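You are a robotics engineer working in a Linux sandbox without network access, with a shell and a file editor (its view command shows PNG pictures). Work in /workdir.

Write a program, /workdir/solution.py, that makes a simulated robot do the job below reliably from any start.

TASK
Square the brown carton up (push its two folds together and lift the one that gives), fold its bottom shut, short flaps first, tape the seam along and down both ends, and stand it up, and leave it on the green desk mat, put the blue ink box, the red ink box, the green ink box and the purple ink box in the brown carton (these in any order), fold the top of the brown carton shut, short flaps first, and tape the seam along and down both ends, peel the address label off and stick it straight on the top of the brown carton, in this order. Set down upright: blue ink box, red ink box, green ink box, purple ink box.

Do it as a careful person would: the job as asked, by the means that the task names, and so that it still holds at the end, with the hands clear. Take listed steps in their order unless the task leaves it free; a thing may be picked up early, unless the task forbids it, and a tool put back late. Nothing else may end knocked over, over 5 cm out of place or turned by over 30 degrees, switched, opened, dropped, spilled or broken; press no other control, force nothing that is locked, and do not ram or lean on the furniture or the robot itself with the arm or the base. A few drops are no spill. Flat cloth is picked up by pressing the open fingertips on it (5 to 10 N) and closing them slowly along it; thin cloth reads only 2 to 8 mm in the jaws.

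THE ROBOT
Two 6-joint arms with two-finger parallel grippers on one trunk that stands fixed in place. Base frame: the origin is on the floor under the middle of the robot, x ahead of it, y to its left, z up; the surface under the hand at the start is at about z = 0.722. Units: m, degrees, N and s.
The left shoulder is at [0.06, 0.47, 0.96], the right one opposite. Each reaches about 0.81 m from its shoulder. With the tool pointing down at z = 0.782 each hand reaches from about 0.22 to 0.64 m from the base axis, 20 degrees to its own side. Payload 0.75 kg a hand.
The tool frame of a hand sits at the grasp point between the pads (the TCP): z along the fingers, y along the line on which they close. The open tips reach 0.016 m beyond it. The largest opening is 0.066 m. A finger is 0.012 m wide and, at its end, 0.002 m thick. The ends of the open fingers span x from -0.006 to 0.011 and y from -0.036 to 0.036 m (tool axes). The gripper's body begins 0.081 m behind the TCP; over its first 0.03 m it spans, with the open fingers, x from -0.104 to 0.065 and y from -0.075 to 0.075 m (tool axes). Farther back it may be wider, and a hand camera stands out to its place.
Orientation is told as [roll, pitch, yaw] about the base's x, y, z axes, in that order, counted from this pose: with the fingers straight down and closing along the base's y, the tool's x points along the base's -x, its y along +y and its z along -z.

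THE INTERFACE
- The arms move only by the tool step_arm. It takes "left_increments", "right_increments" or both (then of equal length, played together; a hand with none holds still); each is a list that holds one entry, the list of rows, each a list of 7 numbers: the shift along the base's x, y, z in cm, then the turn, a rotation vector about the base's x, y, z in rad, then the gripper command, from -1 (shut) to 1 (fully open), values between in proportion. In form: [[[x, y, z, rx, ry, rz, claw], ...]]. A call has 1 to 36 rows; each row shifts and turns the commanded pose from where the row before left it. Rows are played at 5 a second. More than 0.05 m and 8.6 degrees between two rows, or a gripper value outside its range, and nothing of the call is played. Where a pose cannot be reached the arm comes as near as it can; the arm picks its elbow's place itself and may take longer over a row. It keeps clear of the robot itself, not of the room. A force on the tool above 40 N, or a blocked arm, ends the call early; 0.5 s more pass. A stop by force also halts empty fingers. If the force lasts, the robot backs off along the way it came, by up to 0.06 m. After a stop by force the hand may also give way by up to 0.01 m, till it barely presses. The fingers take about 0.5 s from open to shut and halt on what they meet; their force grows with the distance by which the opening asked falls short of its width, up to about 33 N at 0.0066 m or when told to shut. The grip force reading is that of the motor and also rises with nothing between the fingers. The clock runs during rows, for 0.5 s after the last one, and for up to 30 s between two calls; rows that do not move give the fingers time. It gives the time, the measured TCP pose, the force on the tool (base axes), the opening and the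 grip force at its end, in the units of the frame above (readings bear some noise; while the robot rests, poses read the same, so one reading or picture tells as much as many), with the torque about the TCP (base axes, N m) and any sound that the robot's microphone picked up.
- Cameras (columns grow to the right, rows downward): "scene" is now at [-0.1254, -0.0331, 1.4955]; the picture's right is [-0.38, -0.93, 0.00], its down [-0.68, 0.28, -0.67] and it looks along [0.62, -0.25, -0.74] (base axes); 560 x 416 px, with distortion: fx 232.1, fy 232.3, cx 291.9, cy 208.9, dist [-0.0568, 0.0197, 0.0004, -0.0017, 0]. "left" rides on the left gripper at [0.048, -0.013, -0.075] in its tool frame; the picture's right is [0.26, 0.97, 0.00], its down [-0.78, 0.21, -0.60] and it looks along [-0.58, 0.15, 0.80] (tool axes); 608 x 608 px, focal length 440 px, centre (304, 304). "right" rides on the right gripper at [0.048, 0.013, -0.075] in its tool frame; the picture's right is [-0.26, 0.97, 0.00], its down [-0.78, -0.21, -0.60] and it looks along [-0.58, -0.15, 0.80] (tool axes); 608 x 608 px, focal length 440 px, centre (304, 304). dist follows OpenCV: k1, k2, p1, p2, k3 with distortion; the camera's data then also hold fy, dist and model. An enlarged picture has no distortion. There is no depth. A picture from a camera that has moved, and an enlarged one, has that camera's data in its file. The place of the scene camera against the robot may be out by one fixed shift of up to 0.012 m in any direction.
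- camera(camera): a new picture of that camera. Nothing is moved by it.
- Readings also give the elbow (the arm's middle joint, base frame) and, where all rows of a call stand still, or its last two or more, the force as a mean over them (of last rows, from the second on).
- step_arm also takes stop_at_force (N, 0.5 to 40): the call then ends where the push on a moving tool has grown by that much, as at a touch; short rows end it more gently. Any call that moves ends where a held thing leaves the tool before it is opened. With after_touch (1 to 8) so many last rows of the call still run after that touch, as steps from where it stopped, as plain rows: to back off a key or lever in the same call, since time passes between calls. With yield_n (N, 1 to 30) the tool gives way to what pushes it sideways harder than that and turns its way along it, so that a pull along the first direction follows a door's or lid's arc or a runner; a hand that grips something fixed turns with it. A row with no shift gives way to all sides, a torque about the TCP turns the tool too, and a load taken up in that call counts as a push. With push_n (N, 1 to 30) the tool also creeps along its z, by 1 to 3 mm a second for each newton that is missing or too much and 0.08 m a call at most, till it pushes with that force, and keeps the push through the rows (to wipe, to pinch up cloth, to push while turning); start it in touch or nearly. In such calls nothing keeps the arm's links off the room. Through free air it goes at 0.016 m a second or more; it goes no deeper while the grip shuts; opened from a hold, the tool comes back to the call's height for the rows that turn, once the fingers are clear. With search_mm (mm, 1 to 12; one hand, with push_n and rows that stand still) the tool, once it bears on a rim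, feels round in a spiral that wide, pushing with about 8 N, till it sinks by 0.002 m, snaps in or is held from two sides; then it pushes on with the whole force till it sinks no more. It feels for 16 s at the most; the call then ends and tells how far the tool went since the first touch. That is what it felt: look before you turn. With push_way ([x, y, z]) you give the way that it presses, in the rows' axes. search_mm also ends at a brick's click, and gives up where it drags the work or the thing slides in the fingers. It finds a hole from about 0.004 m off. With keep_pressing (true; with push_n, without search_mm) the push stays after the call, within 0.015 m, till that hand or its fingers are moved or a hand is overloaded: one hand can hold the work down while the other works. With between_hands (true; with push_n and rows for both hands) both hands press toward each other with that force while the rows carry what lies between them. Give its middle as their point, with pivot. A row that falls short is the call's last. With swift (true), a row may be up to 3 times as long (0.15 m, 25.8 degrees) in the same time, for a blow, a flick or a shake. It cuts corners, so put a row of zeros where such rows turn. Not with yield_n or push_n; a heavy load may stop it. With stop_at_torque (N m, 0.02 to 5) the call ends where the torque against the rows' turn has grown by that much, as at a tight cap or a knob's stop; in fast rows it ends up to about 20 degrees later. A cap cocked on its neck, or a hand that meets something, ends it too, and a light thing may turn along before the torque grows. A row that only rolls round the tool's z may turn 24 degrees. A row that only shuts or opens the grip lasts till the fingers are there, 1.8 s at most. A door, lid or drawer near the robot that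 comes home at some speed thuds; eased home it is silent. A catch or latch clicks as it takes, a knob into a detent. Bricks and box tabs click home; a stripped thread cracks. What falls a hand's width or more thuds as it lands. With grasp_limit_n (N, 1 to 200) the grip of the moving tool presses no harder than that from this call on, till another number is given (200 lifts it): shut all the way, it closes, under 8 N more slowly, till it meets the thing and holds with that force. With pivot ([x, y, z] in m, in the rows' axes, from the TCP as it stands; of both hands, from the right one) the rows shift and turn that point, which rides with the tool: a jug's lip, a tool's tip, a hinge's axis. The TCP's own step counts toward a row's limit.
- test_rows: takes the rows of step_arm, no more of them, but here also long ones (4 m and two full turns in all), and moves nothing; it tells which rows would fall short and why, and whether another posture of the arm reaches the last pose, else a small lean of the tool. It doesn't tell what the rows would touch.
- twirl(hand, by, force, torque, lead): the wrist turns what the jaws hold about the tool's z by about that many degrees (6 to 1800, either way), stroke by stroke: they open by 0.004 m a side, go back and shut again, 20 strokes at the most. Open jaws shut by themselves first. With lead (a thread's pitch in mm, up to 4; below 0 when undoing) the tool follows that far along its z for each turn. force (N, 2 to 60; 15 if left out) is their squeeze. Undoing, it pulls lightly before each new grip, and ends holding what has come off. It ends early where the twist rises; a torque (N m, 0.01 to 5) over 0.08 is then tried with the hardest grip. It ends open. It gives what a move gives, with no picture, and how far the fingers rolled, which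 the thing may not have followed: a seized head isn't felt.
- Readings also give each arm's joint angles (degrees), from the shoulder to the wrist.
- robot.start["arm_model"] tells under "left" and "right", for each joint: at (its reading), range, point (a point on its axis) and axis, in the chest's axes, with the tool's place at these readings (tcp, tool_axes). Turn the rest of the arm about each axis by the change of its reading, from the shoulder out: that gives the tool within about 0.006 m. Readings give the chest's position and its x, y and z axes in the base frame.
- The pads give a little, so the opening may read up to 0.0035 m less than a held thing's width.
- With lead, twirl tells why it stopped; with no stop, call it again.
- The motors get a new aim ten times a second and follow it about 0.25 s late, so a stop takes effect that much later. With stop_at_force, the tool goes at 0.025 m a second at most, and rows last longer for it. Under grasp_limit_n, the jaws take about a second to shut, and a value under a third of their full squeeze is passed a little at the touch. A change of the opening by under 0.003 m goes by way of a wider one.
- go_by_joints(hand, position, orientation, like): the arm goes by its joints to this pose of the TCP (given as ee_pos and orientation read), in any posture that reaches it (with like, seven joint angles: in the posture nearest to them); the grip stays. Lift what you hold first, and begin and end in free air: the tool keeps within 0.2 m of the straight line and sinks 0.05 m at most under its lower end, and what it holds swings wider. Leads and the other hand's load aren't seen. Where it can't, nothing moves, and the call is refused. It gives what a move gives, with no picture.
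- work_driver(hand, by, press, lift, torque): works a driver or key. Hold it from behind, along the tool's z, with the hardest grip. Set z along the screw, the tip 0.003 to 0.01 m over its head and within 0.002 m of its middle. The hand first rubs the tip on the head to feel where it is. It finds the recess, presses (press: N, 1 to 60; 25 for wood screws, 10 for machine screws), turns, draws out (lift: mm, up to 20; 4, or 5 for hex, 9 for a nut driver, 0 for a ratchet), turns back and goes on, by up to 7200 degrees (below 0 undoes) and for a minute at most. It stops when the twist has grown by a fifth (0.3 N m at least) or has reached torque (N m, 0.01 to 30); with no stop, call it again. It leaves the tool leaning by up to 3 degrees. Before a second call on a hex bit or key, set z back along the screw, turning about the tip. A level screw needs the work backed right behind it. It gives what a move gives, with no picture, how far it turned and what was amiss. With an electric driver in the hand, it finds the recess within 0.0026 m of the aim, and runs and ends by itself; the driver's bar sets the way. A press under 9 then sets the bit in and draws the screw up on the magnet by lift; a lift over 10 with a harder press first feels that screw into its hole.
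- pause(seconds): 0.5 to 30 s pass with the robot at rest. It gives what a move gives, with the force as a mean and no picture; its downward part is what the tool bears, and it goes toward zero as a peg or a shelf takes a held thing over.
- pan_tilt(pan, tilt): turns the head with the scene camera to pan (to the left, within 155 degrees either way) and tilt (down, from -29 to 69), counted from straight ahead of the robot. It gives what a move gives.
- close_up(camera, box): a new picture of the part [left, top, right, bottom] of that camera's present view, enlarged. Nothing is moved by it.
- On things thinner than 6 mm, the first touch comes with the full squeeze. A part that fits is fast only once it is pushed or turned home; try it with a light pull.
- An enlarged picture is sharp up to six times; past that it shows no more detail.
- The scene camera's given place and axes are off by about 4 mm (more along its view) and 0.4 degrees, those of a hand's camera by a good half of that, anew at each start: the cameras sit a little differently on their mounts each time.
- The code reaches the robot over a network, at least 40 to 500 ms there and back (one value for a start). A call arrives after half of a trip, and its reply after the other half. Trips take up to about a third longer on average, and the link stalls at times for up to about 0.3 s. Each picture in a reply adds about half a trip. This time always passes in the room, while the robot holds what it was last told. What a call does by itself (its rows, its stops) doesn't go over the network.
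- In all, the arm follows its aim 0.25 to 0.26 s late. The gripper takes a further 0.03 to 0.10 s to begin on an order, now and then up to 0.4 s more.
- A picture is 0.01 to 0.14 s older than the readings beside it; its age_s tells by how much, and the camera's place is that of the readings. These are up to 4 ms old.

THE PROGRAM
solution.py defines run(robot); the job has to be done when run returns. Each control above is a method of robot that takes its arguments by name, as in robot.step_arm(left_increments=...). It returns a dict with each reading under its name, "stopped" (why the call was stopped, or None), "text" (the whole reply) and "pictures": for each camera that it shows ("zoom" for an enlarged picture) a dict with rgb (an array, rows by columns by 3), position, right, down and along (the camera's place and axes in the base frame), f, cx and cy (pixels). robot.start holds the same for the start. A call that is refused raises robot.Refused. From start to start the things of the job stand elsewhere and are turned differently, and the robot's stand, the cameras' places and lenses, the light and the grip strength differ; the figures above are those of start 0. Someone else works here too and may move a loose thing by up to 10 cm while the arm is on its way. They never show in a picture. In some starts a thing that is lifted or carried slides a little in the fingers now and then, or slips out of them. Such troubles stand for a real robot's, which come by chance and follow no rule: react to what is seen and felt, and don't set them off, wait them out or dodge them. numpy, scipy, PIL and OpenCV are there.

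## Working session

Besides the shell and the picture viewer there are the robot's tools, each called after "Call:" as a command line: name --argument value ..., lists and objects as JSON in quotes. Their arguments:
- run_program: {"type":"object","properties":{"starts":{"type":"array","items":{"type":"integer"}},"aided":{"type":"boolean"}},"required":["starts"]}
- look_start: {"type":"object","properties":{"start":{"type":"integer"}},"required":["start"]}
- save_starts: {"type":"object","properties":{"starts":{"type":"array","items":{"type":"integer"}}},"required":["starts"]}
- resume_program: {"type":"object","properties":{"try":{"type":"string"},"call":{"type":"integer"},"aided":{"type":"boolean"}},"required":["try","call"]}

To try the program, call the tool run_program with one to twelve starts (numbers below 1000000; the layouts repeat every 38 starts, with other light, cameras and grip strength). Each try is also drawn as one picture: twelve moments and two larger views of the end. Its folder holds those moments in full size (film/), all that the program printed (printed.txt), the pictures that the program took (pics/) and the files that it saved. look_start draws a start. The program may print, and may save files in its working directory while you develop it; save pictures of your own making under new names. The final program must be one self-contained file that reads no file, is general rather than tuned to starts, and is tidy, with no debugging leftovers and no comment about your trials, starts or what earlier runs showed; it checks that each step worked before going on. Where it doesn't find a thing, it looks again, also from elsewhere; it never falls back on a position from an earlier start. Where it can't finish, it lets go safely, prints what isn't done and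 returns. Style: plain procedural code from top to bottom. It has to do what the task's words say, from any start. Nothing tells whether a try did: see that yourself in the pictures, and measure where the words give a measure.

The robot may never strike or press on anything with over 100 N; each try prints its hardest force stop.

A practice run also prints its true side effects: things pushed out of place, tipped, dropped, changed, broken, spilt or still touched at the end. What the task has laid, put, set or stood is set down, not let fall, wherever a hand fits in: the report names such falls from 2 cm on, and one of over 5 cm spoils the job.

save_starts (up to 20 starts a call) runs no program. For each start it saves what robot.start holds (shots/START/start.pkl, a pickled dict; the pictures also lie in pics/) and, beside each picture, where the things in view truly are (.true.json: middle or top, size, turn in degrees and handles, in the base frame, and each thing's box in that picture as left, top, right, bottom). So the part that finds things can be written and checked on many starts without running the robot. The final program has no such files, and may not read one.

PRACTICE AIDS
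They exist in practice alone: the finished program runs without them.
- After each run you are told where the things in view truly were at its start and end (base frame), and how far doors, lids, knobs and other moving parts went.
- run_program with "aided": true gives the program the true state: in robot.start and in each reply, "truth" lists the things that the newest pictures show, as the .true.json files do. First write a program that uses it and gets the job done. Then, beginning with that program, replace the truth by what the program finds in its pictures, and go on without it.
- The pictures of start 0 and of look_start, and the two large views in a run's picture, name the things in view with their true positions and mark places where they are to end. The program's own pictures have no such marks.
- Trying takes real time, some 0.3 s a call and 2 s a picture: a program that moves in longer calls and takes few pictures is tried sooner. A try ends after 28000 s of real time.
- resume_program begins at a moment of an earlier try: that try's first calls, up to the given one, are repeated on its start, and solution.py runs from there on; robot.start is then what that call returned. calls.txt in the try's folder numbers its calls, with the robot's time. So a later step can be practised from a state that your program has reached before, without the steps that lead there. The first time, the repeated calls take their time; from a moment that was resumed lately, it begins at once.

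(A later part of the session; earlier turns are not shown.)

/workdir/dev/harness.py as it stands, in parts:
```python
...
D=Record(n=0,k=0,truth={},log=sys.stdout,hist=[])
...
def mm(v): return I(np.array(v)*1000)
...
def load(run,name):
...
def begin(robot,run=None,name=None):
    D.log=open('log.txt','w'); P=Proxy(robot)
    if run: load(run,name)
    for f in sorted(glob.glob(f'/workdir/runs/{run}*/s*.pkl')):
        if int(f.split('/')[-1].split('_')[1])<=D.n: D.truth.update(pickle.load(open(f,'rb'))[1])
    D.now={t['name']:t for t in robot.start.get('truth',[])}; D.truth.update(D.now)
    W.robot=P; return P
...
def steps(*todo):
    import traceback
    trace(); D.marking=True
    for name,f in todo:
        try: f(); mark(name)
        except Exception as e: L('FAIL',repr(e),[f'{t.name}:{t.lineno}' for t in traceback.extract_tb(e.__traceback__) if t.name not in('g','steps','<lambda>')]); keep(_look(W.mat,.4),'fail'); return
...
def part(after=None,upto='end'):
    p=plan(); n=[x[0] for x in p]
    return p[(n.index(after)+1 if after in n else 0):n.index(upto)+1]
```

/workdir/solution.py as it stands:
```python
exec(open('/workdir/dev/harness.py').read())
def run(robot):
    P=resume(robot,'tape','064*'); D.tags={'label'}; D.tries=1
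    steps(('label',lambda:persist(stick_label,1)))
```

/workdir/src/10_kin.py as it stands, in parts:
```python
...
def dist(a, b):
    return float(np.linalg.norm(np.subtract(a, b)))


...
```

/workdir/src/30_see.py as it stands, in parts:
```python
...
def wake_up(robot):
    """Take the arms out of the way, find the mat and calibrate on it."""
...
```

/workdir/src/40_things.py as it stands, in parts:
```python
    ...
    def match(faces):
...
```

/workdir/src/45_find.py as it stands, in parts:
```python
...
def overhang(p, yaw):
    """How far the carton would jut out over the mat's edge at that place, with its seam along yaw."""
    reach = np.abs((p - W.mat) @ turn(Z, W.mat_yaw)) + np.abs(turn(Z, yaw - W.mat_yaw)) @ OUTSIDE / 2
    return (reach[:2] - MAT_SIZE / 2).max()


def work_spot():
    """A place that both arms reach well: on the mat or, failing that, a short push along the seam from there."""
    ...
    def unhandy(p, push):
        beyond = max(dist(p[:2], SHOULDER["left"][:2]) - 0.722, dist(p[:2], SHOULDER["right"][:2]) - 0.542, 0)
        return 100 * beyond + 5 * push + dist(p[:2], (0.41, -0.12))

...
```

```bash
cd /workdir && grep -n "debug" src/*.py | grep -v "^\S*\s*debug(" ; cat > tools/build.py <<'E'
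import glob,re,ast,sys
def source():
    text='\n\n'.join(open(f).read() for f in sorted(glob.glob('/workdir/src/*.py')))
    text=''.join(l for l in text.splitlines(True) if not re.match(r'\s*(if .*: )?debug\(',l))
    assert 'debug' not in text; ast.parse(text); return text
if __name__=='__main__': open(sys.argv[1] if sys.argv[1:] else '/workdir/solution.py','w').write(source())
E
python3 tools/build.py /tmp/sol.py && wc /tmp/sol.py && (python3 -m pyflakes /tmp/sol.py 2>&1 | head)
cat > /tmp/spots.py <<'E'
import sys; sys.path.insert(0,'/workdir/dev')
import harness as H, glob, json
from harness import *
load('057_start8','survey')
mats={}
for s in range(38):
    for f in glob.glob(f'/workdir/shots/{s}/pics/*.true.json'):
        t=json.load(open(f))
        for x in (t if isinstance(t,list) else t['things']):
            if x['name']=='green desk mat': mats.setdefault(tuple(x['top']),set()).add(s)
for m,ss in sorted(mats.items()):
    W.mat,W.mat_yaw=np.array(m),0
    p=work_spot(); print(m[:2],sorted(ss),mm(p[:2]),'ov',round(1000*overhang(p,TAPING_YAW)),'L %.3f R %.3f'%(dist(p[:2],SHOULDER['left'][:2]),dist(p[:2],SHOULDER['right'][:2])))
E
python3 /tmp/spots.py; grep -n "TAPING_YAW =" src/*.py
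```

```text
src/60_carton.py:187:        if i in (2, 6, 9, 10): debug("carry")
src/70_tape.py:112:    if len(path) > 1: debug("tape")
  2343  13851 107200 /tmp/sol.py
python3.13: No module named pyflakes
(0.37, -0.19) [8] 382 -122 ov -11 L 0.674 R 0.474
(0.42, -0.24) [21, 26] 400 -166 ov -3 L 0.721 R 0.456
(0.42, -0.19) [0, 3, 7, 9, 17, 22, 31, 35, 36] 410 -122 ov -13 L 0.688 R 0.494
(0.42, -0.14) [5, 6] 410 -120 ov -13 L 0.686 R 0.495
(0.42, -0.09) [1, 12, 14, 24, 27, 28, 37] 410 -122 ov -13 L 0.688 R 0.494
(0.47, -0.24) [4, 19, 29, 30] 425 -150 ov 22 L 0.719 R 0.486
(0.47, -0.19) [33] 458 -122 ov -11 L 0.713 R 0.529
(0.47, -0.14) [2, 10, 13, 15, 16, 20, 23, 32] 458 -120 ov -11 L 0.712 R 0.530
(0.47, -0.09) [18] 458 -122 ov -11 L 0.713 R 0.529
(0.52, -0.24) [11, 34] 450 -133 ov 47 L 0.718 R 0.516
(0.52, -0.09) [25] 471 -121 ov 26 L 0.720 R 0.539
src/45_find.py:4:ROLLING_YAW, TAPING_YAW = -76, -34  # How the seam has to run for the hands to roll the carton over, and to tape it.
```

```bash
cd /workdir && sed -i 's/- 0.542, 0)/- 0.531, 0)/' src/45_find.py && python3 /tmp/spots.py | tail -6 && for s in 1 2; do (python3 tools/dry.py 25 2 10 13 seed=$s > /tmp/e$s.txt 2>&1 &) ; done; sleep 150; cat /tmp/e1.txt /tmp/e2.txt | cut -c1-250
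```

```text
(0.47, -0.24) [4, 19, 29, 30] 425 -150 ov 22 L 0.719 R 0.486
(0.47, -0.19) [33] 458 -122 ov -11 L 0.713 R 0.529
(0.47, -0.14) [2, 10, 13, 15, 16, 20, 23, 32] 458 -120 ov -11 L 0.712 R 0.530
(0.47, -0.09) [18] 458 -122 ov -11 L 0.713 R 0.529
(0.52, -0.24) [11, 34] 450 -133 ov 47 L 0.718 R 0.516
(0.52, -0.09) [25] 462 -127 ov 35 L 0.720 R 0.529
25 1685
2 1582
10 1591
25 1648
2 1453
10 1632
```

```bash
cd /workdir && cat > dev/full.py <<'E'
exec(open('/workdir/dev/harness.py').read())
def run(robot):
    P=begin(robot); D.tags={'tape','label','flaps'}; D.tries=3
    steps(('cal',lambda:wake_up(P)),('survey',survey),*part())
E
cp dev/full.py solution.py
```

```text
(no output)
```

Call:
run_program --starts '[80,95,105,87,63,78,102,84,76,77,91,109]' --aided true

```text
start 80: the program ran to its end; ended at 2319 s after 1121 calls; force stops 0; side effects: wp label is still touched; picture: runs/068_start80/film.png
truly, at the start (base frame, m): brown carton middle [0.514, -0.204, 0.724], turned -72.0 degrees; green desk mat top [0.47, -0.24, 0.722], turned -90.0 degrees; blue ink box middle [0.364, 0.0, 0.751], turned 95.0 degrees; brown carton inside top [0.467, -0.22, 0.795], turned -72.0 degrees; red ink box middle [0.33, 0.095, 0.751], turned -37.0 degrees; green ink box middle [0.458, 0.025, 0.751], turned -64.0 degrees; purple ink box middle [0.411, 0.122, 0.751], turned -131.0 degrees; address label middle [0.549, 0.051, 0.795], turned -100.0 degrees; brown carton left bottom flap middle [0.422, -0.202, 0.73], turned to 0.0 degrees (shut 90.0, open 0.0); brown carton front bottom flap middle [0.427, -0.232, 0.724], turned to 0.0 degrees (shut 90.0, open 0.0); brown carton left wall middle [0.505, -0.176, 0.73], turned to 2.0 degrees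 (shut 90.0, open 0.0); brown carton back bottom flap middle [0.47, -0.365, 0.733], turned to 0.0 degrees (shut 90.0, open 0.0); label feeder middle [0.589, 0.044, 0.757], turned -100.0 degrees; brown carton left top flap middle [0.588, -0.149, 0.73], turned to 0.0 degrees (shut 90.0, open 0.0); brown carton front top flap middle [0.601, -0.177, 0.724], turned to 0.0 degrees (shut 90.0, open 0.0); brown carton back wall middle [0.557, -0.338, 0.733], turned to 178.0 degrees (shut 90.0, open 0.0)
truly, at the end (base frame, m): blue ink box middle [0.462, -0.14, 0.756], turned 148.0 degrees; address label middle [0.464, -0.153, 0.895], turned 58.0 degrees; brown carton front top flap middle [0.461, -0.122, 0.835], turned to 90.3 degrees (shut 90.0, open 0.0); brown carton left top flap middle [0.388, -0.118, 0.831], turned to 90.0 degrees (shut 90.0, open 0.0); brown carton back top flap middle [0.425, -0.185, 0.835], turned to 90.1 degrees (shut 90.0, open 0.0); brown carton left wall middle [0.357, -0.1, 0.779], turned to 88.4 degrees (shut 90.0, open 0.0); brown carton back wall middle [0.406, -0.216, 0.779], turned to 91.6 degrees (shut 90.0, open 0.0); label feeder middle [0.589, 0.044, 0.757], turned -100.0 degrees; carton leaflet middle [0.836, -0.171, 0.853], turned -83.0 degrees
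truly, parts that move: brown carton left bottom flap turns from 90 (shut) to 0 (open) degrees: 0 at the start, 0 to 143.1 on the way, 89.7 at the end; brown carton front bottom flap turns from 90 (shut) to 0 (open) degrees: 0 at the start, -1.6 to 90.4 on the way, 90 at the end; brown carton left wall turns from 90 (shut) to 0 (open) degrees: 2 at the start, 2 to 135 on the way, 88.4 at the end; brown carton back bottom flap turns from 90 (shut) to 0 (open) degrees: 0 at the start, -1.7 to 90.4 on the way, 90 at the end; brown carton left top flap turns from 90 (shut) to 0 (open) degrees: 0 at the start, -91.2 to 123.1 on the way, 90 at the end; brown carton front top flap turns from 90 (shut) to 0 (open) degrees: 0 at the start, -115.2 to 90.4 on the way, 90.3 at the end; brown carton back wall turns from 90 (shut) to 0 (open) degrees: 178 at the start, 45 to 178 on the way, 91.6 at the end; brown carton back top flap turns from 90 (shut) to 0 (open) degrees: 0 at the start, -109.6 to 90.6 on the way, 90.1 at the end
Beginning the step again: the flaps do not give
Beginning the step again: the carton is not to be found
Beginning the step again: the carton is not to be found

start 95: the program ran to its end; ended at 1249 s after 590 calls; force stops 0; side effects: none; picture: runs/068_start95/film.png
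truly, at the start (base frame, m): brown carton middle [0.459, -0.204, 0.724], turned -87.0 degrees; green desk mat top [0.47, -0.24, 0.722], turned -90.0 degrees; blue ink box middle [0.308, 0.022, 0.751], turned 101.0 degrees; brown carton inside top [0.409, -0.207, 0.795], turned -87.0 degrees; red ink box middle [0.373, 0.109, 0.751], turned -6.0 degrees; green ink box middle [0.446, 0.047, 0.751], turned 102.0 degrees; purple ink box middle [0.442, 0.124, 0.751], turned 35.0 degrees; address label middle [0.545, 0.066, 0.795], turned -93.0 degrees; brown carton left bottom flap middle [0.37, -0.179, 0.73], turned to 0.0 degrees (shut 90.0, open 0.0); brown carton front bottom flap middle [0.368, -0.209, 0.724], turned to 0.0 degrees (shut 90.0, open 0.0); brown carton left wall middle [0.457, -0.173, 0.73], turned to 2.0 degrees (shut 90.0, open 0.0); brown carton back bottom flap middle [0.376, -0.349, 0.733], turned to 0.0 degrees (shut 90.0, open 0.0); brown carton back wall middle [0.467, -0.343, 0.733], turned to 178.0 degrees (shut 90.0, open 0.0); brown carton left top flap middle [0.544, -0.168, 0.73], turned to 0.0 degrees (shut 90.0, open 0.0); brown carton front top flap middle [0.55, -0.198, 0.724], turned to 0.0 degrees (shut 90.0, open 0.0); brown carton back top flap middle [0.558, -0.338, 0.733], turned to 0.0 degrees (shut 90.0, open 0.0)
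truly, at the end (base frame, m): brown carton middle [0.385, -0.172, 0.848], turned -33.0 degrees; green desk mat top [0.47, -0.24, 0.722], turned -90.0 degrees; blue ink box middle [0.314, 0.066, 0.751], turned -180.0 degrees; brown carton inside top [0.424, -0.112, 0.898], turned -33.0 degrees; red ink box middle [0.366, 0.129, 0.751], turned -1.0 degrees; green ink box middle [0.313, 0.127, 0.751], turned 180.0 degrees; purple ink box middle [0.454, 0.13, 0.751], turned 0.0 degrees; address label middle [0.545, 0.066, 0.795], turned -93.0 degrees; brown carton right bottom flap middle [0.48, -0.148, 0.899], turned to 91.4 degrees (shut 90.0, open 0.0); brown carton right wall middle [0.51, -0.167, 0.848], turned to 89.3 degrees (shut 90.0, open 0.0); brown carton front bottom flap middle [0.404, -0.142, 0.904], turned to 90.2 degrees (shut 90.0, open 0.0); brown carton back bottom flap middle [0.445, -0.082, 0.904], turned to 90.4 degrees (shut 90.0, open 0.0); brown carton right top flap middle [0.51, -0.168, 0.761], turned to -0.0 degrees (shut 90.0, open 0.0); brown carton back wall middle [0.465, -0.052, 0.848], turned to 90.7 degrees (shut 90.0, open 0.0); brown carton left bottom flap middle [0.369, -0.076, 0.899], turned to 91.2 degrees (shut 90.0, open 0.0); brown carton front top flap middle [0.385, -0.171, 0.757], turned to 0.6 degrees (shut 90.0, open 0.0)
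truly, parts that move: brown carton left bottom flap turns from 90 (shut) to 0 (open) degrees: 0 at the start, 0 to 143.2 on the way, 91.2 at the end; brown carton front bottom flap turns from 90 (shut) to 0 (open) degrees: 0 at the start, 0 to 90.4 on the way, 90.2 at the end; brown carton left wall turns from 90 (shut) to 0 (open) degrees: 2 at the start, 2 to 135 on the way, 89.3 at the end; brown carton back bottom flap turns from 90 (shut) to 0 (open) degrees: 0 at the start, 0 to 90.4 on the way, 90.4 at the end; brown carton back wall turns from 90 (shut) to 0 (open) degrees: 178 at the start, 45 to 178 on the way, 90.7 at the end; brown carton left top flap turns from 90 (shut) to 0 (open) degrees: 0 at the start, 0 to 0.4 on the way, 0.2 at the end; brown carton front top flap turns from 90 (shut) to 0 (open) degrees: 0 at the start, 0 to 6.9 on the way, 0.6 at the end; brown carton back top flap turns from 90 (shut) to 0 (open) degrees: 0 at the start, -1.7 to 4.4 on the way, 2 at the end
Beginning the step again: the carton is not to be found
Beginning the step again: the carton's flaps spring back

start 105: the program ran to its end; ended at 677 s after 413 calls; force stops 30, the hardest at 40 N; side effects: none; picture: runs/068_start105/film.png
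truly, at the start (base frame, m): green desk mat top [0.47, -0.24, 0.722], turned -90.0 degrees; blue ink box middle [0.312, -0.056, 0.753], turned 29.0 degrees; brown carton inside top [0.465, -0.189, 0.795], turned -119.0 degrees; red ink box middle [0.366, 0.109, 0.751], turned -126.0 degrees; green ink box middle [0.429, 0.03, 0.751], turned -116.0 degrees; purple ink box middle [0.344, -0.14, 0.753], turned -89.0 degrees; address label middle [0.611, 0.062, 0.795], turned -88.0 degrees; brown carton back wall middle [0.44, -0.335, 0.733], turned to 178.0 degrees (shut 90.0, open 0.0); brown carton back top flap middle [0.52, -0.379, 0.733], turned to 0.0 degrees (shut 90.0, open 0.0); brown carton back bottom flap middle [0.36, -0.291, 0.733], turned to 0.0 degrees (shut 90.0, open 0.0); brown carton left wall middle [0.523, -0.186, 0.73], turned to 2.0 degrees (shut 90.0, open 0.0); brown carton front top flap middle [0.588, -0.257, 0.724], turned to 0.0 degrees (shut 90.0, open 0.0); brown carton front bottom flap middle [0.428, -0.168, 0.724], turned to 0.0 degrees (shut 90.0, open 0.0); brown carton left top flap middle [0.599, -0.229, 0.73], turned to 0.0 degrees (shut 90.0, open 0.0); brown carton left bottom flap middle [0.446, -0.144, 0.73], turned to 0.0 degrees (shut 90.0, open 0.0); red tape gun middle [0.525, -0.572, 0.749], turned 20.0 degrees
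truly, at the end (base frame, m): brown carton middle [0.507, -0.212, 0.724], turned -119.0 degrees; green desk mat top [0.47, -0.24, 0.722], turned -90.0 degrees; blue ink box middle [0.314, 0.133, 0.751], turned 45.0 degrees; brown carton inside top [0.464, -0.188, 0.795], turned -119.0 degrees; red ink box middle [0.366, 0.109, 0.751], turned -126.0 degrees; green ink box middle [0.433, 0.13, 0.751], turned 180.0 degrees; purple ink box middle [0.501, 0.13, 0.751], turned -91.0 degrees; address label middle [0.611, 0.062, 0.795], turned -88.0 degrees; brown carton front top flap middle [0.587, -0.255, 0.724], turned to 0.0 degrees (shut 90.0, open 0.0); brown carton left top flap middle [0.598, -0.227, 0.73], turned to 0.1 degrees (shut 90.0, open 0.0); carton leaflet middle [0.811, -0.285, 0.853], turned -92.0 degrees; brown carton back top flap middle [0.52, -0.378, 0.733], turned to 0.0 degrees (shut 90.0, open 0.0); brown carton left wall middle [0.522, -0.185, 0.73], turned to 2.0 degrees (shut 90.0, open 0.0); brown carton back wall middle [0.44, -0.335, 0.733], turned to 178.0 degrees (shut 90.0, open 0.0); brown carton left bottom flap middle [0.445, -0.143, 0.73], turned to 0.0 degrees (shut 90.0, open 0.0); brown carton front bottom flap middle [0.427, -0.168, 0.724], turned to 0.0 degrees (shut 90.0, open 0.0)
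truly, parts that move: brown carton back wall turns from 90 (shut) to 0 (open) degrees: 178 at the start, 178 to 178 on the way, 178 at the end; brown carton back top flap turns from 90 (shut) to 0 (open) degrees: 0 at the start, 0 to 0 on the way, 0 at the end; brown carton back bottom flap turns from 90 (shut) to 0 (open) degrees: 0 at the start, 0 to 0 on the way, 0 at the end; brown carton left wall turns from 90 (shut) to 0 (open) degrees: 2 at the start, 2 to 2 on the way, 2 at the end; brown carton front top flap turns from 90 (shut) to 0 (open) degrees: 0 at the start, 0 to 0 on the way, 0 at the end; brown carton front bottom flap turns from 90 (shut) to 0 (open) degrees: 0 at the start, 0 to 0 on the way, 0 at the end; brown carton left top flap turns from 90 (shut) to 0 (open) degrees: 0 at the start, 0 to 0.1 on the way, 0.1 at the end; brown carton left bottom flap turns from 90 (shut) to 0 (open) degrees: 0 at the start, 0 to 0 on the way, 0 at the end
Beginning the step again: there is no room to square the carton
Beginning the step again: there is no room to square the carton

start 87: the program ran to its end; ended at 1885 s after 986 calls; force stops 0; side effects: none; picture: runs/068_start87/film.png
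truly, at the start (base frame, m): brown carton middle [0.534, -0.275, 0.724], turned -119.0 degrees; green desk mat top [0.52, -0.24, 0.722], turned -90.0 degrees; blue ink box middle [0.451, -0.017, 0.752], turned 8.0 degrees; brown carton inside top [0.491, -0.25, 0.795], turned -119.0 degrees; red ink box middle [0.516, 0.042, 0.751], turned -163.0 degrees; green ink box middle [0.37, 0.028, 0.751], turned -7.0 degrees; purple ink box middle [0.469, 0.122, 0.751], turned 163.0 degrees; address label middle [0.612, 0.061, 0.795], turned -104.0 degrees; brown carton back wall middle [0.466, -0.397, 0.733], turned to 178.0 degrees (shut 90.0, open 0.0); brown carton back bottom flap middle [0.386, -0.352, 0.733], turned to 0.0 degrees (shut 90.0, open 0.0); brown carton left wall middle [0.549, -0.248, 0.73], turned to 2.0 degrees (shut 90.0, open 0.0); brown carton front bottom flap middle [0.455, -0.23, 0.724], turned to 0.0 degrees (shut 90.0, open 0.0); brown carton left bottom flap middle [0.473, -0.206, 0.73], turned to 0.0 degrees (shut 90.0, open 0.0); brown carton back top flap middle [0.546, -0.441, 0.733], turned to 0.0 degrees (shut 90.0, open 0.0); brown carton front top flap middle [0.614, -0.319, 0.724], turned to 0.0 degrees (shut 90.0, open 0.0); brown carton left top flap middle [0.625, -0.291, 0.73], turned to 0.0 degrees (shut 90.0, open 0.0)
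truly, at the end (base frame, m): brown carton middle [0.484, 0.03, 0.779], turned -13.0 degrees; green desk mat top [0.52, -0.24, 0.722], turned -90.0 degrees; blue ink box middle [0.472, -0.076, 0.757], turned 78.0 degrees; brown carton inside top [0.468, -0.04, 0.73], turned -13.0 degrees; red ink box middle [0.416, -0.065, 0.76], turned -14.0 degrees; purple ink box middle [0.481, -0.025, 0.756], turned -103.0 degrees; address label middle [0.612, 0.061, 0.795], turned -104.0 degrees
truly, parts that move: brown carton back wall turns from 90 (shut) to 0 (open) degrees: 178 at the start, 45 to 178 on the way, 92 at the end; brown carton back bottom flap turns from 90 (shut) to 0 (open) degrees: 0 at the start, -1.5 to 90.4 on the way, 90.1 at the end; brown carton left wall turns from 90 (shut) to 0 (open) degrees: 2 at the start, 2 to 135 on the way, 88 at the end; brown carton front bottom flap turns from 90 (shut) to 0 (open) degrees: 0 at the start, -1.5 to 90.4 on the way, 90.1 at the end; brown carton left bottom flap turns from 90 (shut) to 0 (open) degrees: 0 at the start, 0 to 142.5 on the way, 89.9 at the end; brown carton back top flap turns from 90 (shut) to 0 (open) degrees: 0 at the start, -109.5 to 4.3 on the way, -65.2 at the end; brown carton front top flap turns from 90 (shut) to 0 (open) degrees: 0 at the start, -118.6 to 2.8 on the way, -66.6 at the end; brown carton left top flap turns from 90 (shut) to 0 (open) degrees: 0 at the start, -95.6 to 115.5 on the way, 68.7 at the end
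Beginning the step again: the flaps do not give
Beginning the step again: the flaps do not give
Beginning the step again: there is no room to bend the flaps

start 63: the program ran to its end; ended at 684 s after 365 calls; force stops 0; side effects: none; picture: runs/068_start63/film.png
truly, at the start (base frame, m): brown carton middle [0.495, -0.053, 0.724], turned -84.0 degrees; green desk mat top [0.52, -0.09, 0.722], turned -90.0 degrees; blue ink box middle [0.382, 0.194, 0.751], turned 108.0 degrees; brown carton inside top [0.445, -0.058, 0.795], turned -84.0 degrees; red ink box middle [0.417, 0.272, 0.751], turned -136.0 degrees; green ink box middle [0.506, 0.158, 0.751], turned -175.0 degrees; purple ink box middle [0.525, 0.231, 0.751], turned -56.0 degrees; address label middle [0.632, 0.205, 0.795], turned -69.0 degrees; brown carton left bottom flap middle [0.405, -0.032, 0.73], turned to 0.0 degrees (shut 90.0, open 0.0); brown carton front bottom flap middle [0.404, -0.062, 0.724], turned to 0.0 degrees (shut 90.0, open 0.0); brown carton back bottom flap middle [0.418, -0.201, 0.733], turned to 0.0 degrees (shut 90.0, open 0.0); label feeder middle [0.67, 0.219, 0.757], turned -69.0 degrees; brown carton left wall middle [0.492, -0.023, 0.73], turned to 2.0 degrees (shut 90.0, open 0.0); brown carton back wall middle [0.509, -0.192, 0.733], turned to 178.0 degrees (shut 90.0, open 0.0); brown carton left top flap middle [0.579, -0.014, 0.73], turned to 0.0 degrees (shut 90.0, open 0.0); brown carton front top flap middle [0.586, -0.043, 0.724], turned to 0.0 degrees (shut 90.0, open 0.0)
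truly, at the end (base frame, m): brown carton middle [0.435, -0.122, 0.848], turned -31.0 degrees; blue ink box middle [0.561, 0.286, 0.751], turned 90.0 degrees; red ink box middle [0.417, 0.272, 0.751], turned -136.0 degrees; green ink box middle [0.482, 0.286, 0.751], turned 90.0 degrees; purple ink box middle [0.367, 0.238, 0.751], turned 180.0 degrees; address label middle [0.632, 0.205, 0.795], turned -69.0 degrees
truly, parts that move: brown carton left bottom flap turns from 90 (shut) to 0 (open) degrees: 0 at the start, 0 to 142.8 on the way, 88.7 at the end; brown carton front bottom flap turns from 90 (shut) to 0 (open) degrees: 0 at the start, 0 to 90.3 on the way, 52.2 at the end; brown carton back bottom flap turns from 90 (shut) to 0 (open) degrees: 0 at the start, 0 to 90.3 on the way, 53.2 at the end; brown carton left wall turns from 90 (shut) to 0 (open) degrees: 2 at the start, 2 to 135 on the way, 87.2 at the end; brown carton back wall turns from 90 (shut) to 0 (open) degrees: 178 at the start, 45 to 178 on the way, 92.8 at the end; brown carton left top flap turns from 90 (shut) to 0 (open) degrees: 0 at the start, 0 to 0 on the way, 0 at the end; brown carton front top flap turns from 90 (shut) to 0 (open) degrees: 0 at the start, -1.6 to 3.3 on the way, 0.3 at the end; brown carton back top flap turns from 90 (shut) to 0 (open) degrees: 0 at the start, -1.1 to 1.8 on the way, 1.8 at the end
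Beginning the step again: there is no room to turn the carton
Beginning the step again: there is no room to turn the carton

start 78: the program ran to its end; ended at 566 s after 322 calls; force stops 2, the hardest at 40 N; side effects: none; picture: runs/068_start78/film.png
truly, at the start (base frame, m): brown carton middle [0.465, -0.07, 0.724], turned -90.0 degrees; green desk mat top [0.47, -0.14, 0.722], turned -90.0 degrees; blue ink box middle [0.306, 0.037, 0.752], turned -86.0 degrees; brown carton inside top [0.415, -0.07, 0.795], turned -90.0 degrees; red ink box middle [0.317, 0.217, 0.751], turned 10.0 degrees; green ink box middle [0.472, 0.131, 0.751], turned 78.0 degrees; purple ink box middle [0.449, 0.241, 0.751], turned 120.0 degrees; address label middle [0.556, 0.16, 0.795], turned -90.0 degrees; brown carton left bottom flap middle [0.378, -0.04, 0.73], turned to 0.0 degrees (shut 90.0, open 0.0); brown carton front bottom flap middle [0.374, -0.07, 0.724], turned to 0.0 degrees (shut 90.0, open 0.0); brown carton left wall middle [0.465, -0.04, 0.73], turned to 2.0 degrees (shut 90.0, open 0.0); brown carton back bottom flap middle [0.374, -0.21, 0.733], turned to 0.0 degrees (shut 90.0, open 0.0); brown carton back wall middle [0.465, -0.21, 0.733], turned to 178.0 degrees (shut 90.0, open 0.0); brown carton left top flap middle [0.552, -0.04, 0.73], turned to 0.0 degrees (shut 90.0, open 0.0); brown carton front top flap middle [0.556, -0.07, 0.724], turned to 0.0 degrees (shut 90.0, open 0.0); brown carton back top flap middle [0.556, -0.21, 0.733], turned to 0.0 degrees (shut 90.0, open 0.0)
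truly, at the end (base frame, m): brown carton middle [0.421, -0.134, 0.848], turned -32.0 degrees; blue ink box middle [0.38, 0.233, 0.751], turned -91.0 degrees; brown carton inside top [0.458, -0.073, 0.898], turned -32.0 degrees; red ink box middle [0.317, 0.217, 0.751], turned 10.0 degrees; green ink box middle [0.472, 0.131, 0.751], turned 78.0 degrees; purple ink box middle [0.449, 0.241, 0.751], turned 120.0 degrees; address label middle [0.556, 0.16, 0.795], turned -90.0 degrees
truly, parts that move: brown carton left bottom flap turns from 90 (shut) to 0 (open) degrees: 0 at the start, 0 to 142.8 on the way, 85.8 at the end; brown carton front bottom flap turns from 90 (shut) to 0 (open) degrees: 0 at the start, -30.6 to 36.6 on the way, -16.3 at the end; brown carton left wall turns from 90 (shut) to 0 (open) degrees: 2 at the start, 2 to 135 on the way, 88.3 at the end; brown carton back bottom flap turns from 90 (shut) to 0 (open) degrees: 0 at the start, 0 to 63.3 on the way, 21.1 at the end; brown carton back wall turns from 90 (shut) to 0 (open) degrees: 178 at the start, 45 to 178 on the way, 91.7 at the end; brown carton left top flap turns from 90 (shut) to 0 (open) degrees: 0 at the start, 0 to 1.1 on the way, 1.1 at the end; brown carton front top flap turns from 90 (shut) to 0 (open) degrees: 0 at the start, -4.2 to 1.4 on the way, -4.2 at the end; brown carton back top flap turns from 90 (shut) to 0 (open) degrees: 0 at the start, 0 to 1.8 on the way, 1.8 at the end
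Beginning the step again: the flaps do not give
Beginning the step again: the left hand does not meet what it should press on
Beginning the step again: there is no room to turn the carton

start 102: the program ran to its end; ended at 2007 s after 939 calls; force stops 0; side effects: wp label is still touched; picture: runs/068_start102/film.png
truly, at the start (base frame, m): brown carton middle [0.372, -0.27, 0.724], turned -93.0 degrees; green desk mat top [0.42, -0.24, 0.722], turned -90.0 degrees; blue ink box middle [0.323, 0.066, 0.751], turned -16.0 degrees; brown carton inside top [0.322, -0.268, 0.795], turned -93.0 degrees; red ink box middle [0.283, 0.138, 0.751], turned 118.0 degrees; green ink box middle [0.399, 0.026, 0.751], turned -81.0 degrees; purple ink box middle [0.396, 0.109, 0.751], turned 15.0 degrees; address label middle [0.506, 0.089, 0.795], turned -90.0 degrees; brown carton back wall middle [0.364, -0.41, 0.733], turned to 178.0 degrees (shut 90.0, open 0.0); brown carton back top flap middle [0.455, -0.415, 0.733], turned to 0.0 degrees (shut 90.0, open 0.0); brown carton left wall middle [0.373, -0.24, 0.73], turned to 2.0 degrees (shut 90.0, open 0.0); brown carton front top flap middle [0.463, -0.276, 0.724], turned to 0.0 degrees (shut 90.0, open 0.0); brown carton back bottom flap middle [0.273, -0.405, 0.733], turned to 0.0 degrees (shut 90.0, open 0.0); brown carton left top flap middle [0.461, -0.245, 0.73], turned to 0.0 degrees (shut 90.0, open 0.0); brown carton front bottom flap middle [0.28, -0.265, 0.724], turned to 0.0 degrees (shut 90.0, open 0.0); brown carton left bottom flap middle [0.286, -0.235, 0.73], turned to 0.0 degrees (shut 90.0, open 0.0)
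truly, at the end (base frame, m): brown carton middle [0.443, -0.109, 0.779], turned -32.0 degrees; green ink box middle [0.355, -0.173, 0.76], turned -32.0 degrees; address label middle [0.425, -0.161, 0.896], turned 59.0 degrees; brown carton front top flap middle [0.424, -0.139, 0.835], turned to 90.3 degrees (shut 90.0, open 0.0); brown carton left top flap middle [0.351, -0.135, 0.831], turned to 90.0 degrees (shut 90.0, open 0.0); brown carton back top flap middle [0.389, -0.202, 0.835], turned to 90.1 degrees (shut 90.0, open 0.0); brown carton right top flap middle [0.462, -0.206, 0.831], turned to 90.0 degrees (shut 90.0, open 0.0); brown carton left wall middle [0.32, -0.117, 0.779], turned to 88.5 degrees (shut 90.0, open 0.0); brown carton back wall middle [0.37, -0.232, 0.779], turned to 91.5 degrees (shut 90.0, open 0.0); brown carton right wall middle [0.493, -0.224, 0.779], turned to 88.5 degrees (shut 90.0, open 0.0); brown carton left bottom flap middle [0.351, -0.135, 0.727], turned to 89.7 degrees (shut 90.0, open 0.0); brown carton right bottom flap middle [0.462, -0.206, 0.727], turned to 89.7 degrees (shut 90.0, open 0.0); label feeder middle [0.547, 0.089, 0.757], turned -90.0 degrees; carton leaflet middle [0.787, -0.265, 0.853], turned -88.0 degrees
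truly, parts that move: brown carton back wall turns from 90 (shut) to 0 (open) degrees: 178 at the start, 45 to 178 on the way, 91.5 at the end; brown carton back top flap turns from 90 (shut) to 0 (open) degrees: 0 at the start, -110.9 to 90.4 on the way, 90.1 at the end; brown carton left wall turns from 90 (shut) to 0 (open) degrees: 2 at the start, 2 to 135 on the way, 88.5 at the end; brown carton front top flap turns from 90 (shut) to 0 (open) degrees: 0 at the start, -115.8 to 90.4 on the way, 90.3 at the end; brown carton back bottom flap turns from 90 (shut) to 0 (open) degrees: 0 at the start, 0 to 90.4 on the way, 90 at the end; brown carton left top flap turns from 90 (shut) to 0 (open) degrees: 0 at the start, -98.8 to 123.1 on the way, 90 at the end; brown carton front bottom flap turns from 90 (shut) to 0 (open) degrees: 0 at the start, 0 to 90.4 on the way, 90 at the end; brown carton left bottom flap turns from 90 (shut) to 0 (open) degrees: 0 at the start, 0 to 142.8 on the way, 89.7 at the end
Beginning the step again: the carton is not to be found
Beginning the step again: the carton is not to be found

start 84: the program ran to its end; ended at 712 s after 345 calls; force stops 0; side effects: none; picture: runs/068_start84/film.png
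truly, at the start (base frame, m): brown carton middle [0.39, -0.207, 0.724], turned -110.0 degrees; green desk mat top [0.37, -0.19, 0.722], turned -90.0 degrees; blue ink box middle [0.241, 0.088, 0.751], turned 120.0 degrees; brown carton inside top [0.343, -0.19, 0.795], turned -110.0 degrees; red ink box middle [0.291, 0.164, 0.751], turned -69.0 degrees; green ink box middle [0.399, 0.042, 0.751], turned -159.0 degrees; purple ink box middle [0.377, 0.117, 0.751], turned 90.0 degrees; address label middle [0.47, 0.119, 0.795], turned -88.0 degrees; label feeder middle [0.51, 0.12, 0.757], turned -88.0 degrees; brown carton left bottom flap middle [0.318, -0.148, 0.73], turned to 0.0 degrees (shut 90.0, open 0.0); brown carton front bottom flap middle [0.304, -0.175, 0.724], turned to 0.0 degrees (shut 90.0, open 0.0); brown carton left wall middle [0.4, -0.179, 0.73], turned to 2.0 degrees (shut 90.0, open 0.0); brown carton back bottom flap middle [0.256, -0.307, 0.733], turned to 0.0 degrees (shut 90.0, open 0.0); brown carton left top flap middle [0.482, -0.209, 0.73], turned to 0.0 degrees (shut 90.0, open 0.0); brown carton front top flap middle [0.475, -0.238, 0.724], turned to 0.0 degrees (shut 90.0, open 0.0); brown carton back wall middle [0.342, -0.338, 0.733], turned to 178.0 degrees (shut 90.0, open 0.0)
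truly, at the end (base frame, m): brown carton middle [0.374, -0.124, 0.848], turned -27.0 degrees; green desk mat top [0.37, -0.19, 0.722], turned -90.0 degrees; blue ink box middle [0.241, 0.088, 0.751], turned 120.0 degrees; red ink box middle [0.291, 0.164, 0.751], turned -69.0 degrees; green ink box middle [0.344, 0.187, 0.751], turned 180.0 degrees; purple ink box middle [0.377, 0.117, 0.751], turned 90.0 degrees; address label middle [0.47, 0.119, 0.795], turned -88.0 degrees; red tape gun middle [0.435, -0.521, 0.749], turned 10.0 degrees
truly, parts that move: brown carton left bottom flap turns from 90 (shut) to 0 (open) degrees: 0 at the start, 0 to 141.8 on the way, 88.7 at the end; brown carton front bottom flap turns from 90 (shut) to 0 (open) degrees: 0 at the start, -7.8 to 90.3 on the way, 53 at the end; brown carton left wall turns from 90 (shut) to 0 (open) degrees: 2 at the start, 2 to 135 on the way, 87.2 at the end; brown carton back bottom flap turns from 90 (shut) to 0 (open) degrees: 0 at the start, -8.4 to 90.3 on the way, 53.2 at the end; brown carton left top flap turns from 90 (shut) to 0 (open) degrees: 0 at the start, 0 to 0 on the way, 0 at the end; brown carton front top flap turns from 90 (shut) to 0 (open) degrees: 0 at the start, -6.3 to 2.3 on the way, 1.6 at the end; brown carton back wall turns from 90 (shut) to 0 (open) degrees: 178 at the start, 45 to 178 on the way, 92.8 at the end; brown carton right bottom flap turns from 90 (shut) to 0 (open) degrees: -0 at the start, -0 to 142.6 on the way, 88.7 at the end
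Beginning the step again: the carton is not to be found
Beginning the step again: there is no room to turn the carton

start 76: the program ran to its end; ended at 2291 s after 948 calls; force stops 0; side effects: wp label is still touched; picture: runs/068_start76/film.png
truly, at the start (base frame, m): brown carton middle [0.426, -0.186, 0.724], turned -82.0 degrees; green desk mat top [0.42, -0.19, 0.722], turned -90.0 degrees; blue ink box middle [0.327, 0.074, 0.751], turned -72.0 degrees; brown carton inside top [0.376, -0.192, 0.795], turned -82.0 degrees; red ink box middle [0.263, 0.171, 0.751], turned 127.0 degrees; green ink box middle [0.402, 0.077, 0.751], turned -108.0 degrees; purple ink box middle [0.355, 0.159, 0.751], turned -178.0 degrees; address label middle [0.506, 0.139, 0.795], turned -103.0 degrees; brown carton left bottom flap middle [0.335, -0.168, 0.73], turned to 0.0 degrees (shut 90.0, open 0.0); brown carton front bottom flap middle [0.335, -0.198, 0.724], turned to 0.0 degrees (shut 90.0, open 0.0); brown carton left wall middle [0.422, -0.156, 0.73], turned to 2.0 degrees (shut 90.0, open 0.0); label feeder middle [0.545, 0.13, 0.757], turned -103.0 degrees; brown carton back bottom flap middle [0.353, -0.337, 0.733], turned to 0.0 degrees (shut 90.0, open 0.0); brown carton left top flap middle [0.508, -0.145, 0.73], turned to 0.0 degrees (shut 90.0, open 0.0); brown carton front top flap middle [0.516, -0.174, 0.724], turned to 0.0 degrees (shut 90.0, open 0.0); brown carton back wall middle [0.444, -0.325, 0.733], turned to 178.0 degrees (shut 90.0, open 0.0)
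truly, at the end (base frame, m): blue ink box middle [0.411, -0.166, 0.756], turned 147.0 degrees; green ink box middle [0.364, -0.138, 0.76], turned 56.0 degrees; address label middle [0.443, -0.124, 0.894], turned 57.0 degrees; brown carton front top flap middle [0.44, -0.103, 0.835], turned to 90.4 degrees (shut 90.0, open 0.0); brown carton left top flap middle [0.365, -0.096, 0.831], turned to 90.0 degrees (shut 90.0, open 0.0); brown carton back top flap middle [0.401, -0.164, 0.835], turned to 90.2 degrees (shut 90.0, open 0.0); brown carton right top flap middle [0.475, -0.17, 0.831], turned to 90.3 degrees (shut 90.0, open 0.0); brown carton left wall middle [0.335, -0.077, 0.779], turned to 89.2 degrees (shut 90.0, open 0.0); brown carton back wall middle [0.382, -0.194, 0.779], turned to 90.8 degrees (shut 90.0, open 0.0); brown carton left bottom flap middle [0.365, -0.096, 0.727], turned to 89.7 degrees (shut 90.0, open 0.0); label feeder middle [0.545, 0.13, 0.757], turned -103.0 degrees; carton leaflet middle [0.801, -0.227, 0.853], turned -95.0 degrees; red tape gun middle [0.418, -0.515, 0.749], turned 7.0 degrees
truly, parts that move: brown carton left bottom flap turns from 90 (shut) to 0 (open) degrees: 0 at the start, 0 to 142.6 on the way, 89.7 at the end; brown carton front bottom flap turns from 90 (shut) to 0 (open) degrees: 0 at the start, 0 to 90.4 on the way, 90 at the end; brown carton left wall turns from 90 (shut) to 0 (open) degrees: 2 at the start, 2 to 135 on the way, 89.2 at the end; brown carton back bottom flap turns from 90 (shut) to 0 (open) degrees: 0 at the start, 0 to 90.5 on the way, 90 at the end; brown carton left top flap turns from 90 (shut) to 0 (open) degrees: 0 at the start, -95 to 123.1 on the way, 90 at the end; brown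 carton front top flap turns from 90 (shut) to 0 (open) degrees: 0 at the start, -117.5 to 90.4 on the way, 90.4 at the end; brown carton back wall turns from 90 (shut) to 0 (open) degrees: 178 at the start, 45 to 178 on the way, 90.8 at the end; brown carton back top flap turns from 90 (shut) to 0 (open) degrees: 0 at the start, -107.3 to 90.5 on the way, 90.2 at the end
Beginning the step again: the carton is not to be found
Beginning the step again: the carton is not to be found

start 77: the program ran to its end; ended at 473 s after 267 calls; force stops 0; side effects: none; picture: runs/068_start77/film.png
truly, at the start (base frame, m): brown carton middle [0.382, -0.048, 0.724], turned -77.0 degrees; green desk mat top [0.42, -0.09, 0.722], turned -90.0 degrees; blue ink box middle [0.284, 0.14, 0.751], turned -52.0 degrees; brown carton inside top [0.334, -0.059, 0.795], turned -77.0 degrees; red ink box middle [0.299, 0.218, 0.751], turned -112.0 degrees; green ink box middle [0.453, 0.159, 0.751], turned -80.0 degrees; purple ink box middle [0.407, 0.258, 0.751], turned -25.0 degrees; address label middle [0.544, 0.219, 0.795], turned -78.0 degrees; brown carton left bottom flap middle [0.29, -0.039, 0.73], turned to 0.0 degrees (shut 90.0, open 0.0); brown carton front bottom flap middle [0.293, -0.069, 0.724], turned to 0.0 degrees (shut 90.0, open 0.0); brown carton left wall middle [0.375, -0.019, 0.73], turned to 2.0 degrees (shut 90.0, open 0.0); brown carton back bottom flap middle [0.325, -0.205, 0.733], turned to 0.0 degrees (shut 90.0, open 0.0); label feeder middle [0.583, 0.227, 0.757], turned -78.0 degrees; brown carton back wall middle [0.414, -0.184, 0.733], turned to 178.0 degrees (shut 90.0, open 0.0); brown carton left top flap middle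 [0.46, 0.001, 0.73], turned to 0.0 degrees (shut 90.0, open 0.0); brown carton front top flap middle [0.471, -0.027, 0.724], turned to 0.0 degrees (shut 90.0, open 0.0)
truly, at the end (base frame, m): brown carton middle [0.402, -0.145, 0.848], turned -26.0 degrees; blue ink box middle [0.262, 0.283, 0.751], turned -90.0 degrees; brown carton inside top [0.434, -0.08, 0.898], turned -26.0 degrees; red ink box middle [0.299, 0.218, 0.751], turned -112.0 degrees; green ink box middle [0.453, 0.159, 0.751], turned -80.0 degrees; purple ink box middle [0.407, 0.258, 0.751], turned -25.0 degrees; address label middle [0.544, 0.219, 0.795], turned -78.0 degrees
truly, parts that move: brown carton left bottom flap turns from 90 (shut) to 0 (open) degrees: 0 at the start, 0 to 142.8 on the way, 86.4 at the end; brown carton front bottom flap turns from 90 (shut) to 0 (open) degrees: 0 at the start, 0 to 28.1 on the way, 10.7 at the end; brown carton left wall turns from 90 (shut) to 0 (open) degrees: 2 at the start, 2 to 135 on the way, 87.6 at the end; brown carton back bottom flap turns from 90 (shut) to 0 (open) degrees: 0 at the start, 0 to 66.6 on the way, 30.3 at the end; brown carton back wall turns from 90 (shut) to 0 (open) degrees: 178 at the start, 45 to 178 on the way, 92.4 at the end; brown carton left top flap turns from 90 (shut) to 0 (open) degrees: 0 at the start, 0 to 0 on the way, -0 at the end; brown carton front top flap turns from 90 (shut) to 0 (open) degrees: 0 at the start, -0.6 to 1.5 on the way, -0.6 at the end; brown carton back top flap turns from 90 (shut) to 0 (open) degrees: 0 at the start, 0 to 2.3 on the way, 1.7 at the end
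Beginning the step again: the flaps do not give
Beginning the step again: there is no room to turn the carton

start 91: the program ran to its end; ended at 2329 s after 1085 calls; force stops 0; side effects: none; picture: runs/068_start91/film.png
truly, at the start (base frame, m): brown carton middle [0.468, -0.119, 0.724], turned -75.0 degrees; green desk mat top [0.47, -0.14, 0.722], turned -90.0 degrees; blue ink box middle [0.353, 0.06, 0.753], turned 127.0 degrees; brown carton inside top [0.42, -0.131, 0.795], turned -75.0 degrees; red ink box middle [0.372, 0.164, 0.751], turned 90.0 degrees; green ink box middle [0.464, 0.1, 0.751], turned -121.0 degrees; purple ink box middle [0.516, 0.185, 0.751], turned -95.0 degrees; address label middle [0.63, 0.177, 0.795], turned -94.0 degrees; brown carton left bottom flap middle [0.376, -0.112, 0.73], turned to 0.0 degrees (shut 90.0, open 0.0); brown carton front bottom flap middle [0.38, -0.142, 0.724], turned to 0.0 degrees (shut 90.0, open 0.0); brown carton left wall middle [0.46, -0.09, 0.73], turned to 2.0 degrees (shut 90.0, open 0.0); brown carton back bottom flap middle [0.415, -0.277, 0.733], turned to 0.0 degrees (shut 90.0, open 0.0); brown carton back wall middle [0.503, -0.254, 0.733], turned to 178.0 degrees (shut 90.0, open 0.0); label feeder middle [0.671, 0.174, 0.757], turned -94.0 degrees; brown carton left top flap middle [0.545, -0.067, 0.73], turned to 0.0 degrees (shut 90.0, open 0.0); brown carton front top flap middle [0.556, -0.096, 0.724], turned to 0.0 degrees (shut 90.0, open 0.0)
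truly, at the end (base frame, m): brown carton middle [0.506, -0.062, 0.779], turned -31.0 degrees; address label middle [0.481, -0.103, 0.837], turned -120.0 degrees
truly, parts that move: brown carton left bottom flap turns from 90 (shut) to 0 (open) degrees: 0 at the start, 0 to 142.6 on the way, 89.7 at the end; brown carton front bottom flap turns from 90 (shut) to 0 (open) degrees: 0 at the start, 0 to 90.4 on the way, 90 at the end; brown carton left wall turns from 90 (shut) to 0 (open) degrees: 2 at the start, 2 to 135 on the way, 89.7 at the end; brown carton back bottom flap turns from 90 (shut) to 0 (open) degrees: 0 at the start, 0 to 90.4 on the way, 90 at the end; brown carton back wall turns from 90 (shut) to 0 (open) degrees: 178 at the start, 45 to 178 on the way, 90.3 at the end; brown carton left top flap turns from 90 (shut) to 0 (open) degrees: 0 at the start, -98 to 122.2 on the way, 90 at the end; brown carton front top flap turns from 90 (shut) to 0 (open) degrees: 0 at the start, -117.1 to 90.5 on the way, 90.3 at the end; brown carton back top flap turns from 90 (shut) to 0 (open) degrees: 0 at the start, -109.8 to 90.5 on the way, 90.3 at the end
Beginning the step again: the carton is not to be found
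Beginning the step again: the carton is not to be found

start 109: the program ran to its end; ended at 552 s after 321 calls; force stops 0; side effects: none; picture: runs/068_start109/film.png
truly, at the start (base frame, m): brown carton middle [0.454, -0.188, 0.724], turned -88.0 degrees; green desk mat top [0.47, -0.19, 0.722], turned -90.0 degrees; blue ink box middle [0.337, 0.007, 0.753], turned 83.0 degrees; brown carton inside top [0.405, -0.19, 0.795], turned -88.0 degrees; red ink box middle [0.375, 0.159, 0.751], turned -88.0 degrees; green ink box middle [0.498, 0.032, 0.752], turned 80.0 degrees; purple ink box middle [0.509, 0.122, 0.751], turned 10.0 degrees; address label middle [0.626, 0.111, 0.795], turned -100.0 degrees; brown carton left bottom flap middle [0.366, -0.162, 0.73], turned to 0.0 degrees (shut 90.0, open 0.0); brown carton front bottom flap middle [0.363, -0.192, 0.724], turned to 0.0 degrees (shut 90.0, open 0.0); brown carton left wall middle [0.453, -0.158, 0.73], turned to 2.0 degrees (shut 90.0, open 0.0); brown carton back bottom flap middle [0.369, -0.332, 0.733], turned to 0.0 degrees (shut 90.0, open 0.0); brown carton back wall middle [0.46, -0.328, 0.733], turned to 178.0 degrees (shut 90.0, open 0.0); brown carton left top flap middle [0.541, -0.155, 0.73], turned to 0.0 degrees (shut 90.0, open 0.0); brown carton front top flap middle [0.546, -0.185, 0.724], turned to 0.0 degrees (shut 90.0, open 0.0); brown carton back top flap middle [0.552, -0.324, 0.733], turned to 0.0 degrees (shut 90.0, open 0.0)
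truly, at the end (base frame, m): brown carton middle [0.437, -0.12, 0.848], turned -29.0 degrees; green desk mat top [0.47, -0.19, 0.722], turned -90.0 degrees; blue ink box middle [0.312, 0.182, 0.751], turned 91.0 degrees; red ink box middle [0.375, 0.159, 0.751], turned -88.0 degrees; green ink box middle [0.433, 0.183, 0.751], turned 89.0 degrees; purple ink box middle [0.509, 0.122, 0.751], turned 10.0 degrees; address label middle [0.626, 0.111, 0.795], turned -100.0 degrees
truly, parts that move: brown carton left bottom flap turns from 90 (shut) to 0 (open) degrees: 0 at the start, 0 to 143.2 on the way, 88.7 at the end; brown carton front bottom flap turns from 90 (shut) to 0 (open) degrees: 0 at the start, -1.5 to 90.3 on the way, 53 at the end; brown carton left wall turns from 90 (shut) to 0 (open) degrees: 2 at the start, 2 to 135 on the way, 87.2 at the end; brown carton back bottom flap turns from 90 (shut) to 0 (open) degrees: 0 at the start, -1.5 to 90.3 on the way, 53.2 at the end; brown carton back wall turns from 90 (shut) to 0 (open) degrees: 178 at the start, 45 to 178 on the way, 92.8 at the end; brown carton left top flap turns from 90 (shut) to 0 (open) degrees: 0 at the start, 0 to 0 on the way, 0 at the end; brown carton front top flap turns from 90 (shut) to 0 (open) degrees: 0 at the start, -1.4 to 2.3 on the way, -0.1 at the end; brown carton back top flap turns from 90 (shut) to 0 (open) degrees: 0 at the start, -0.1 to 4.2 on the way, 1.8 at the end
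Beginning the step again: there is no room to turn the carton
Beginning the step again: there is no room to turn the carton
```

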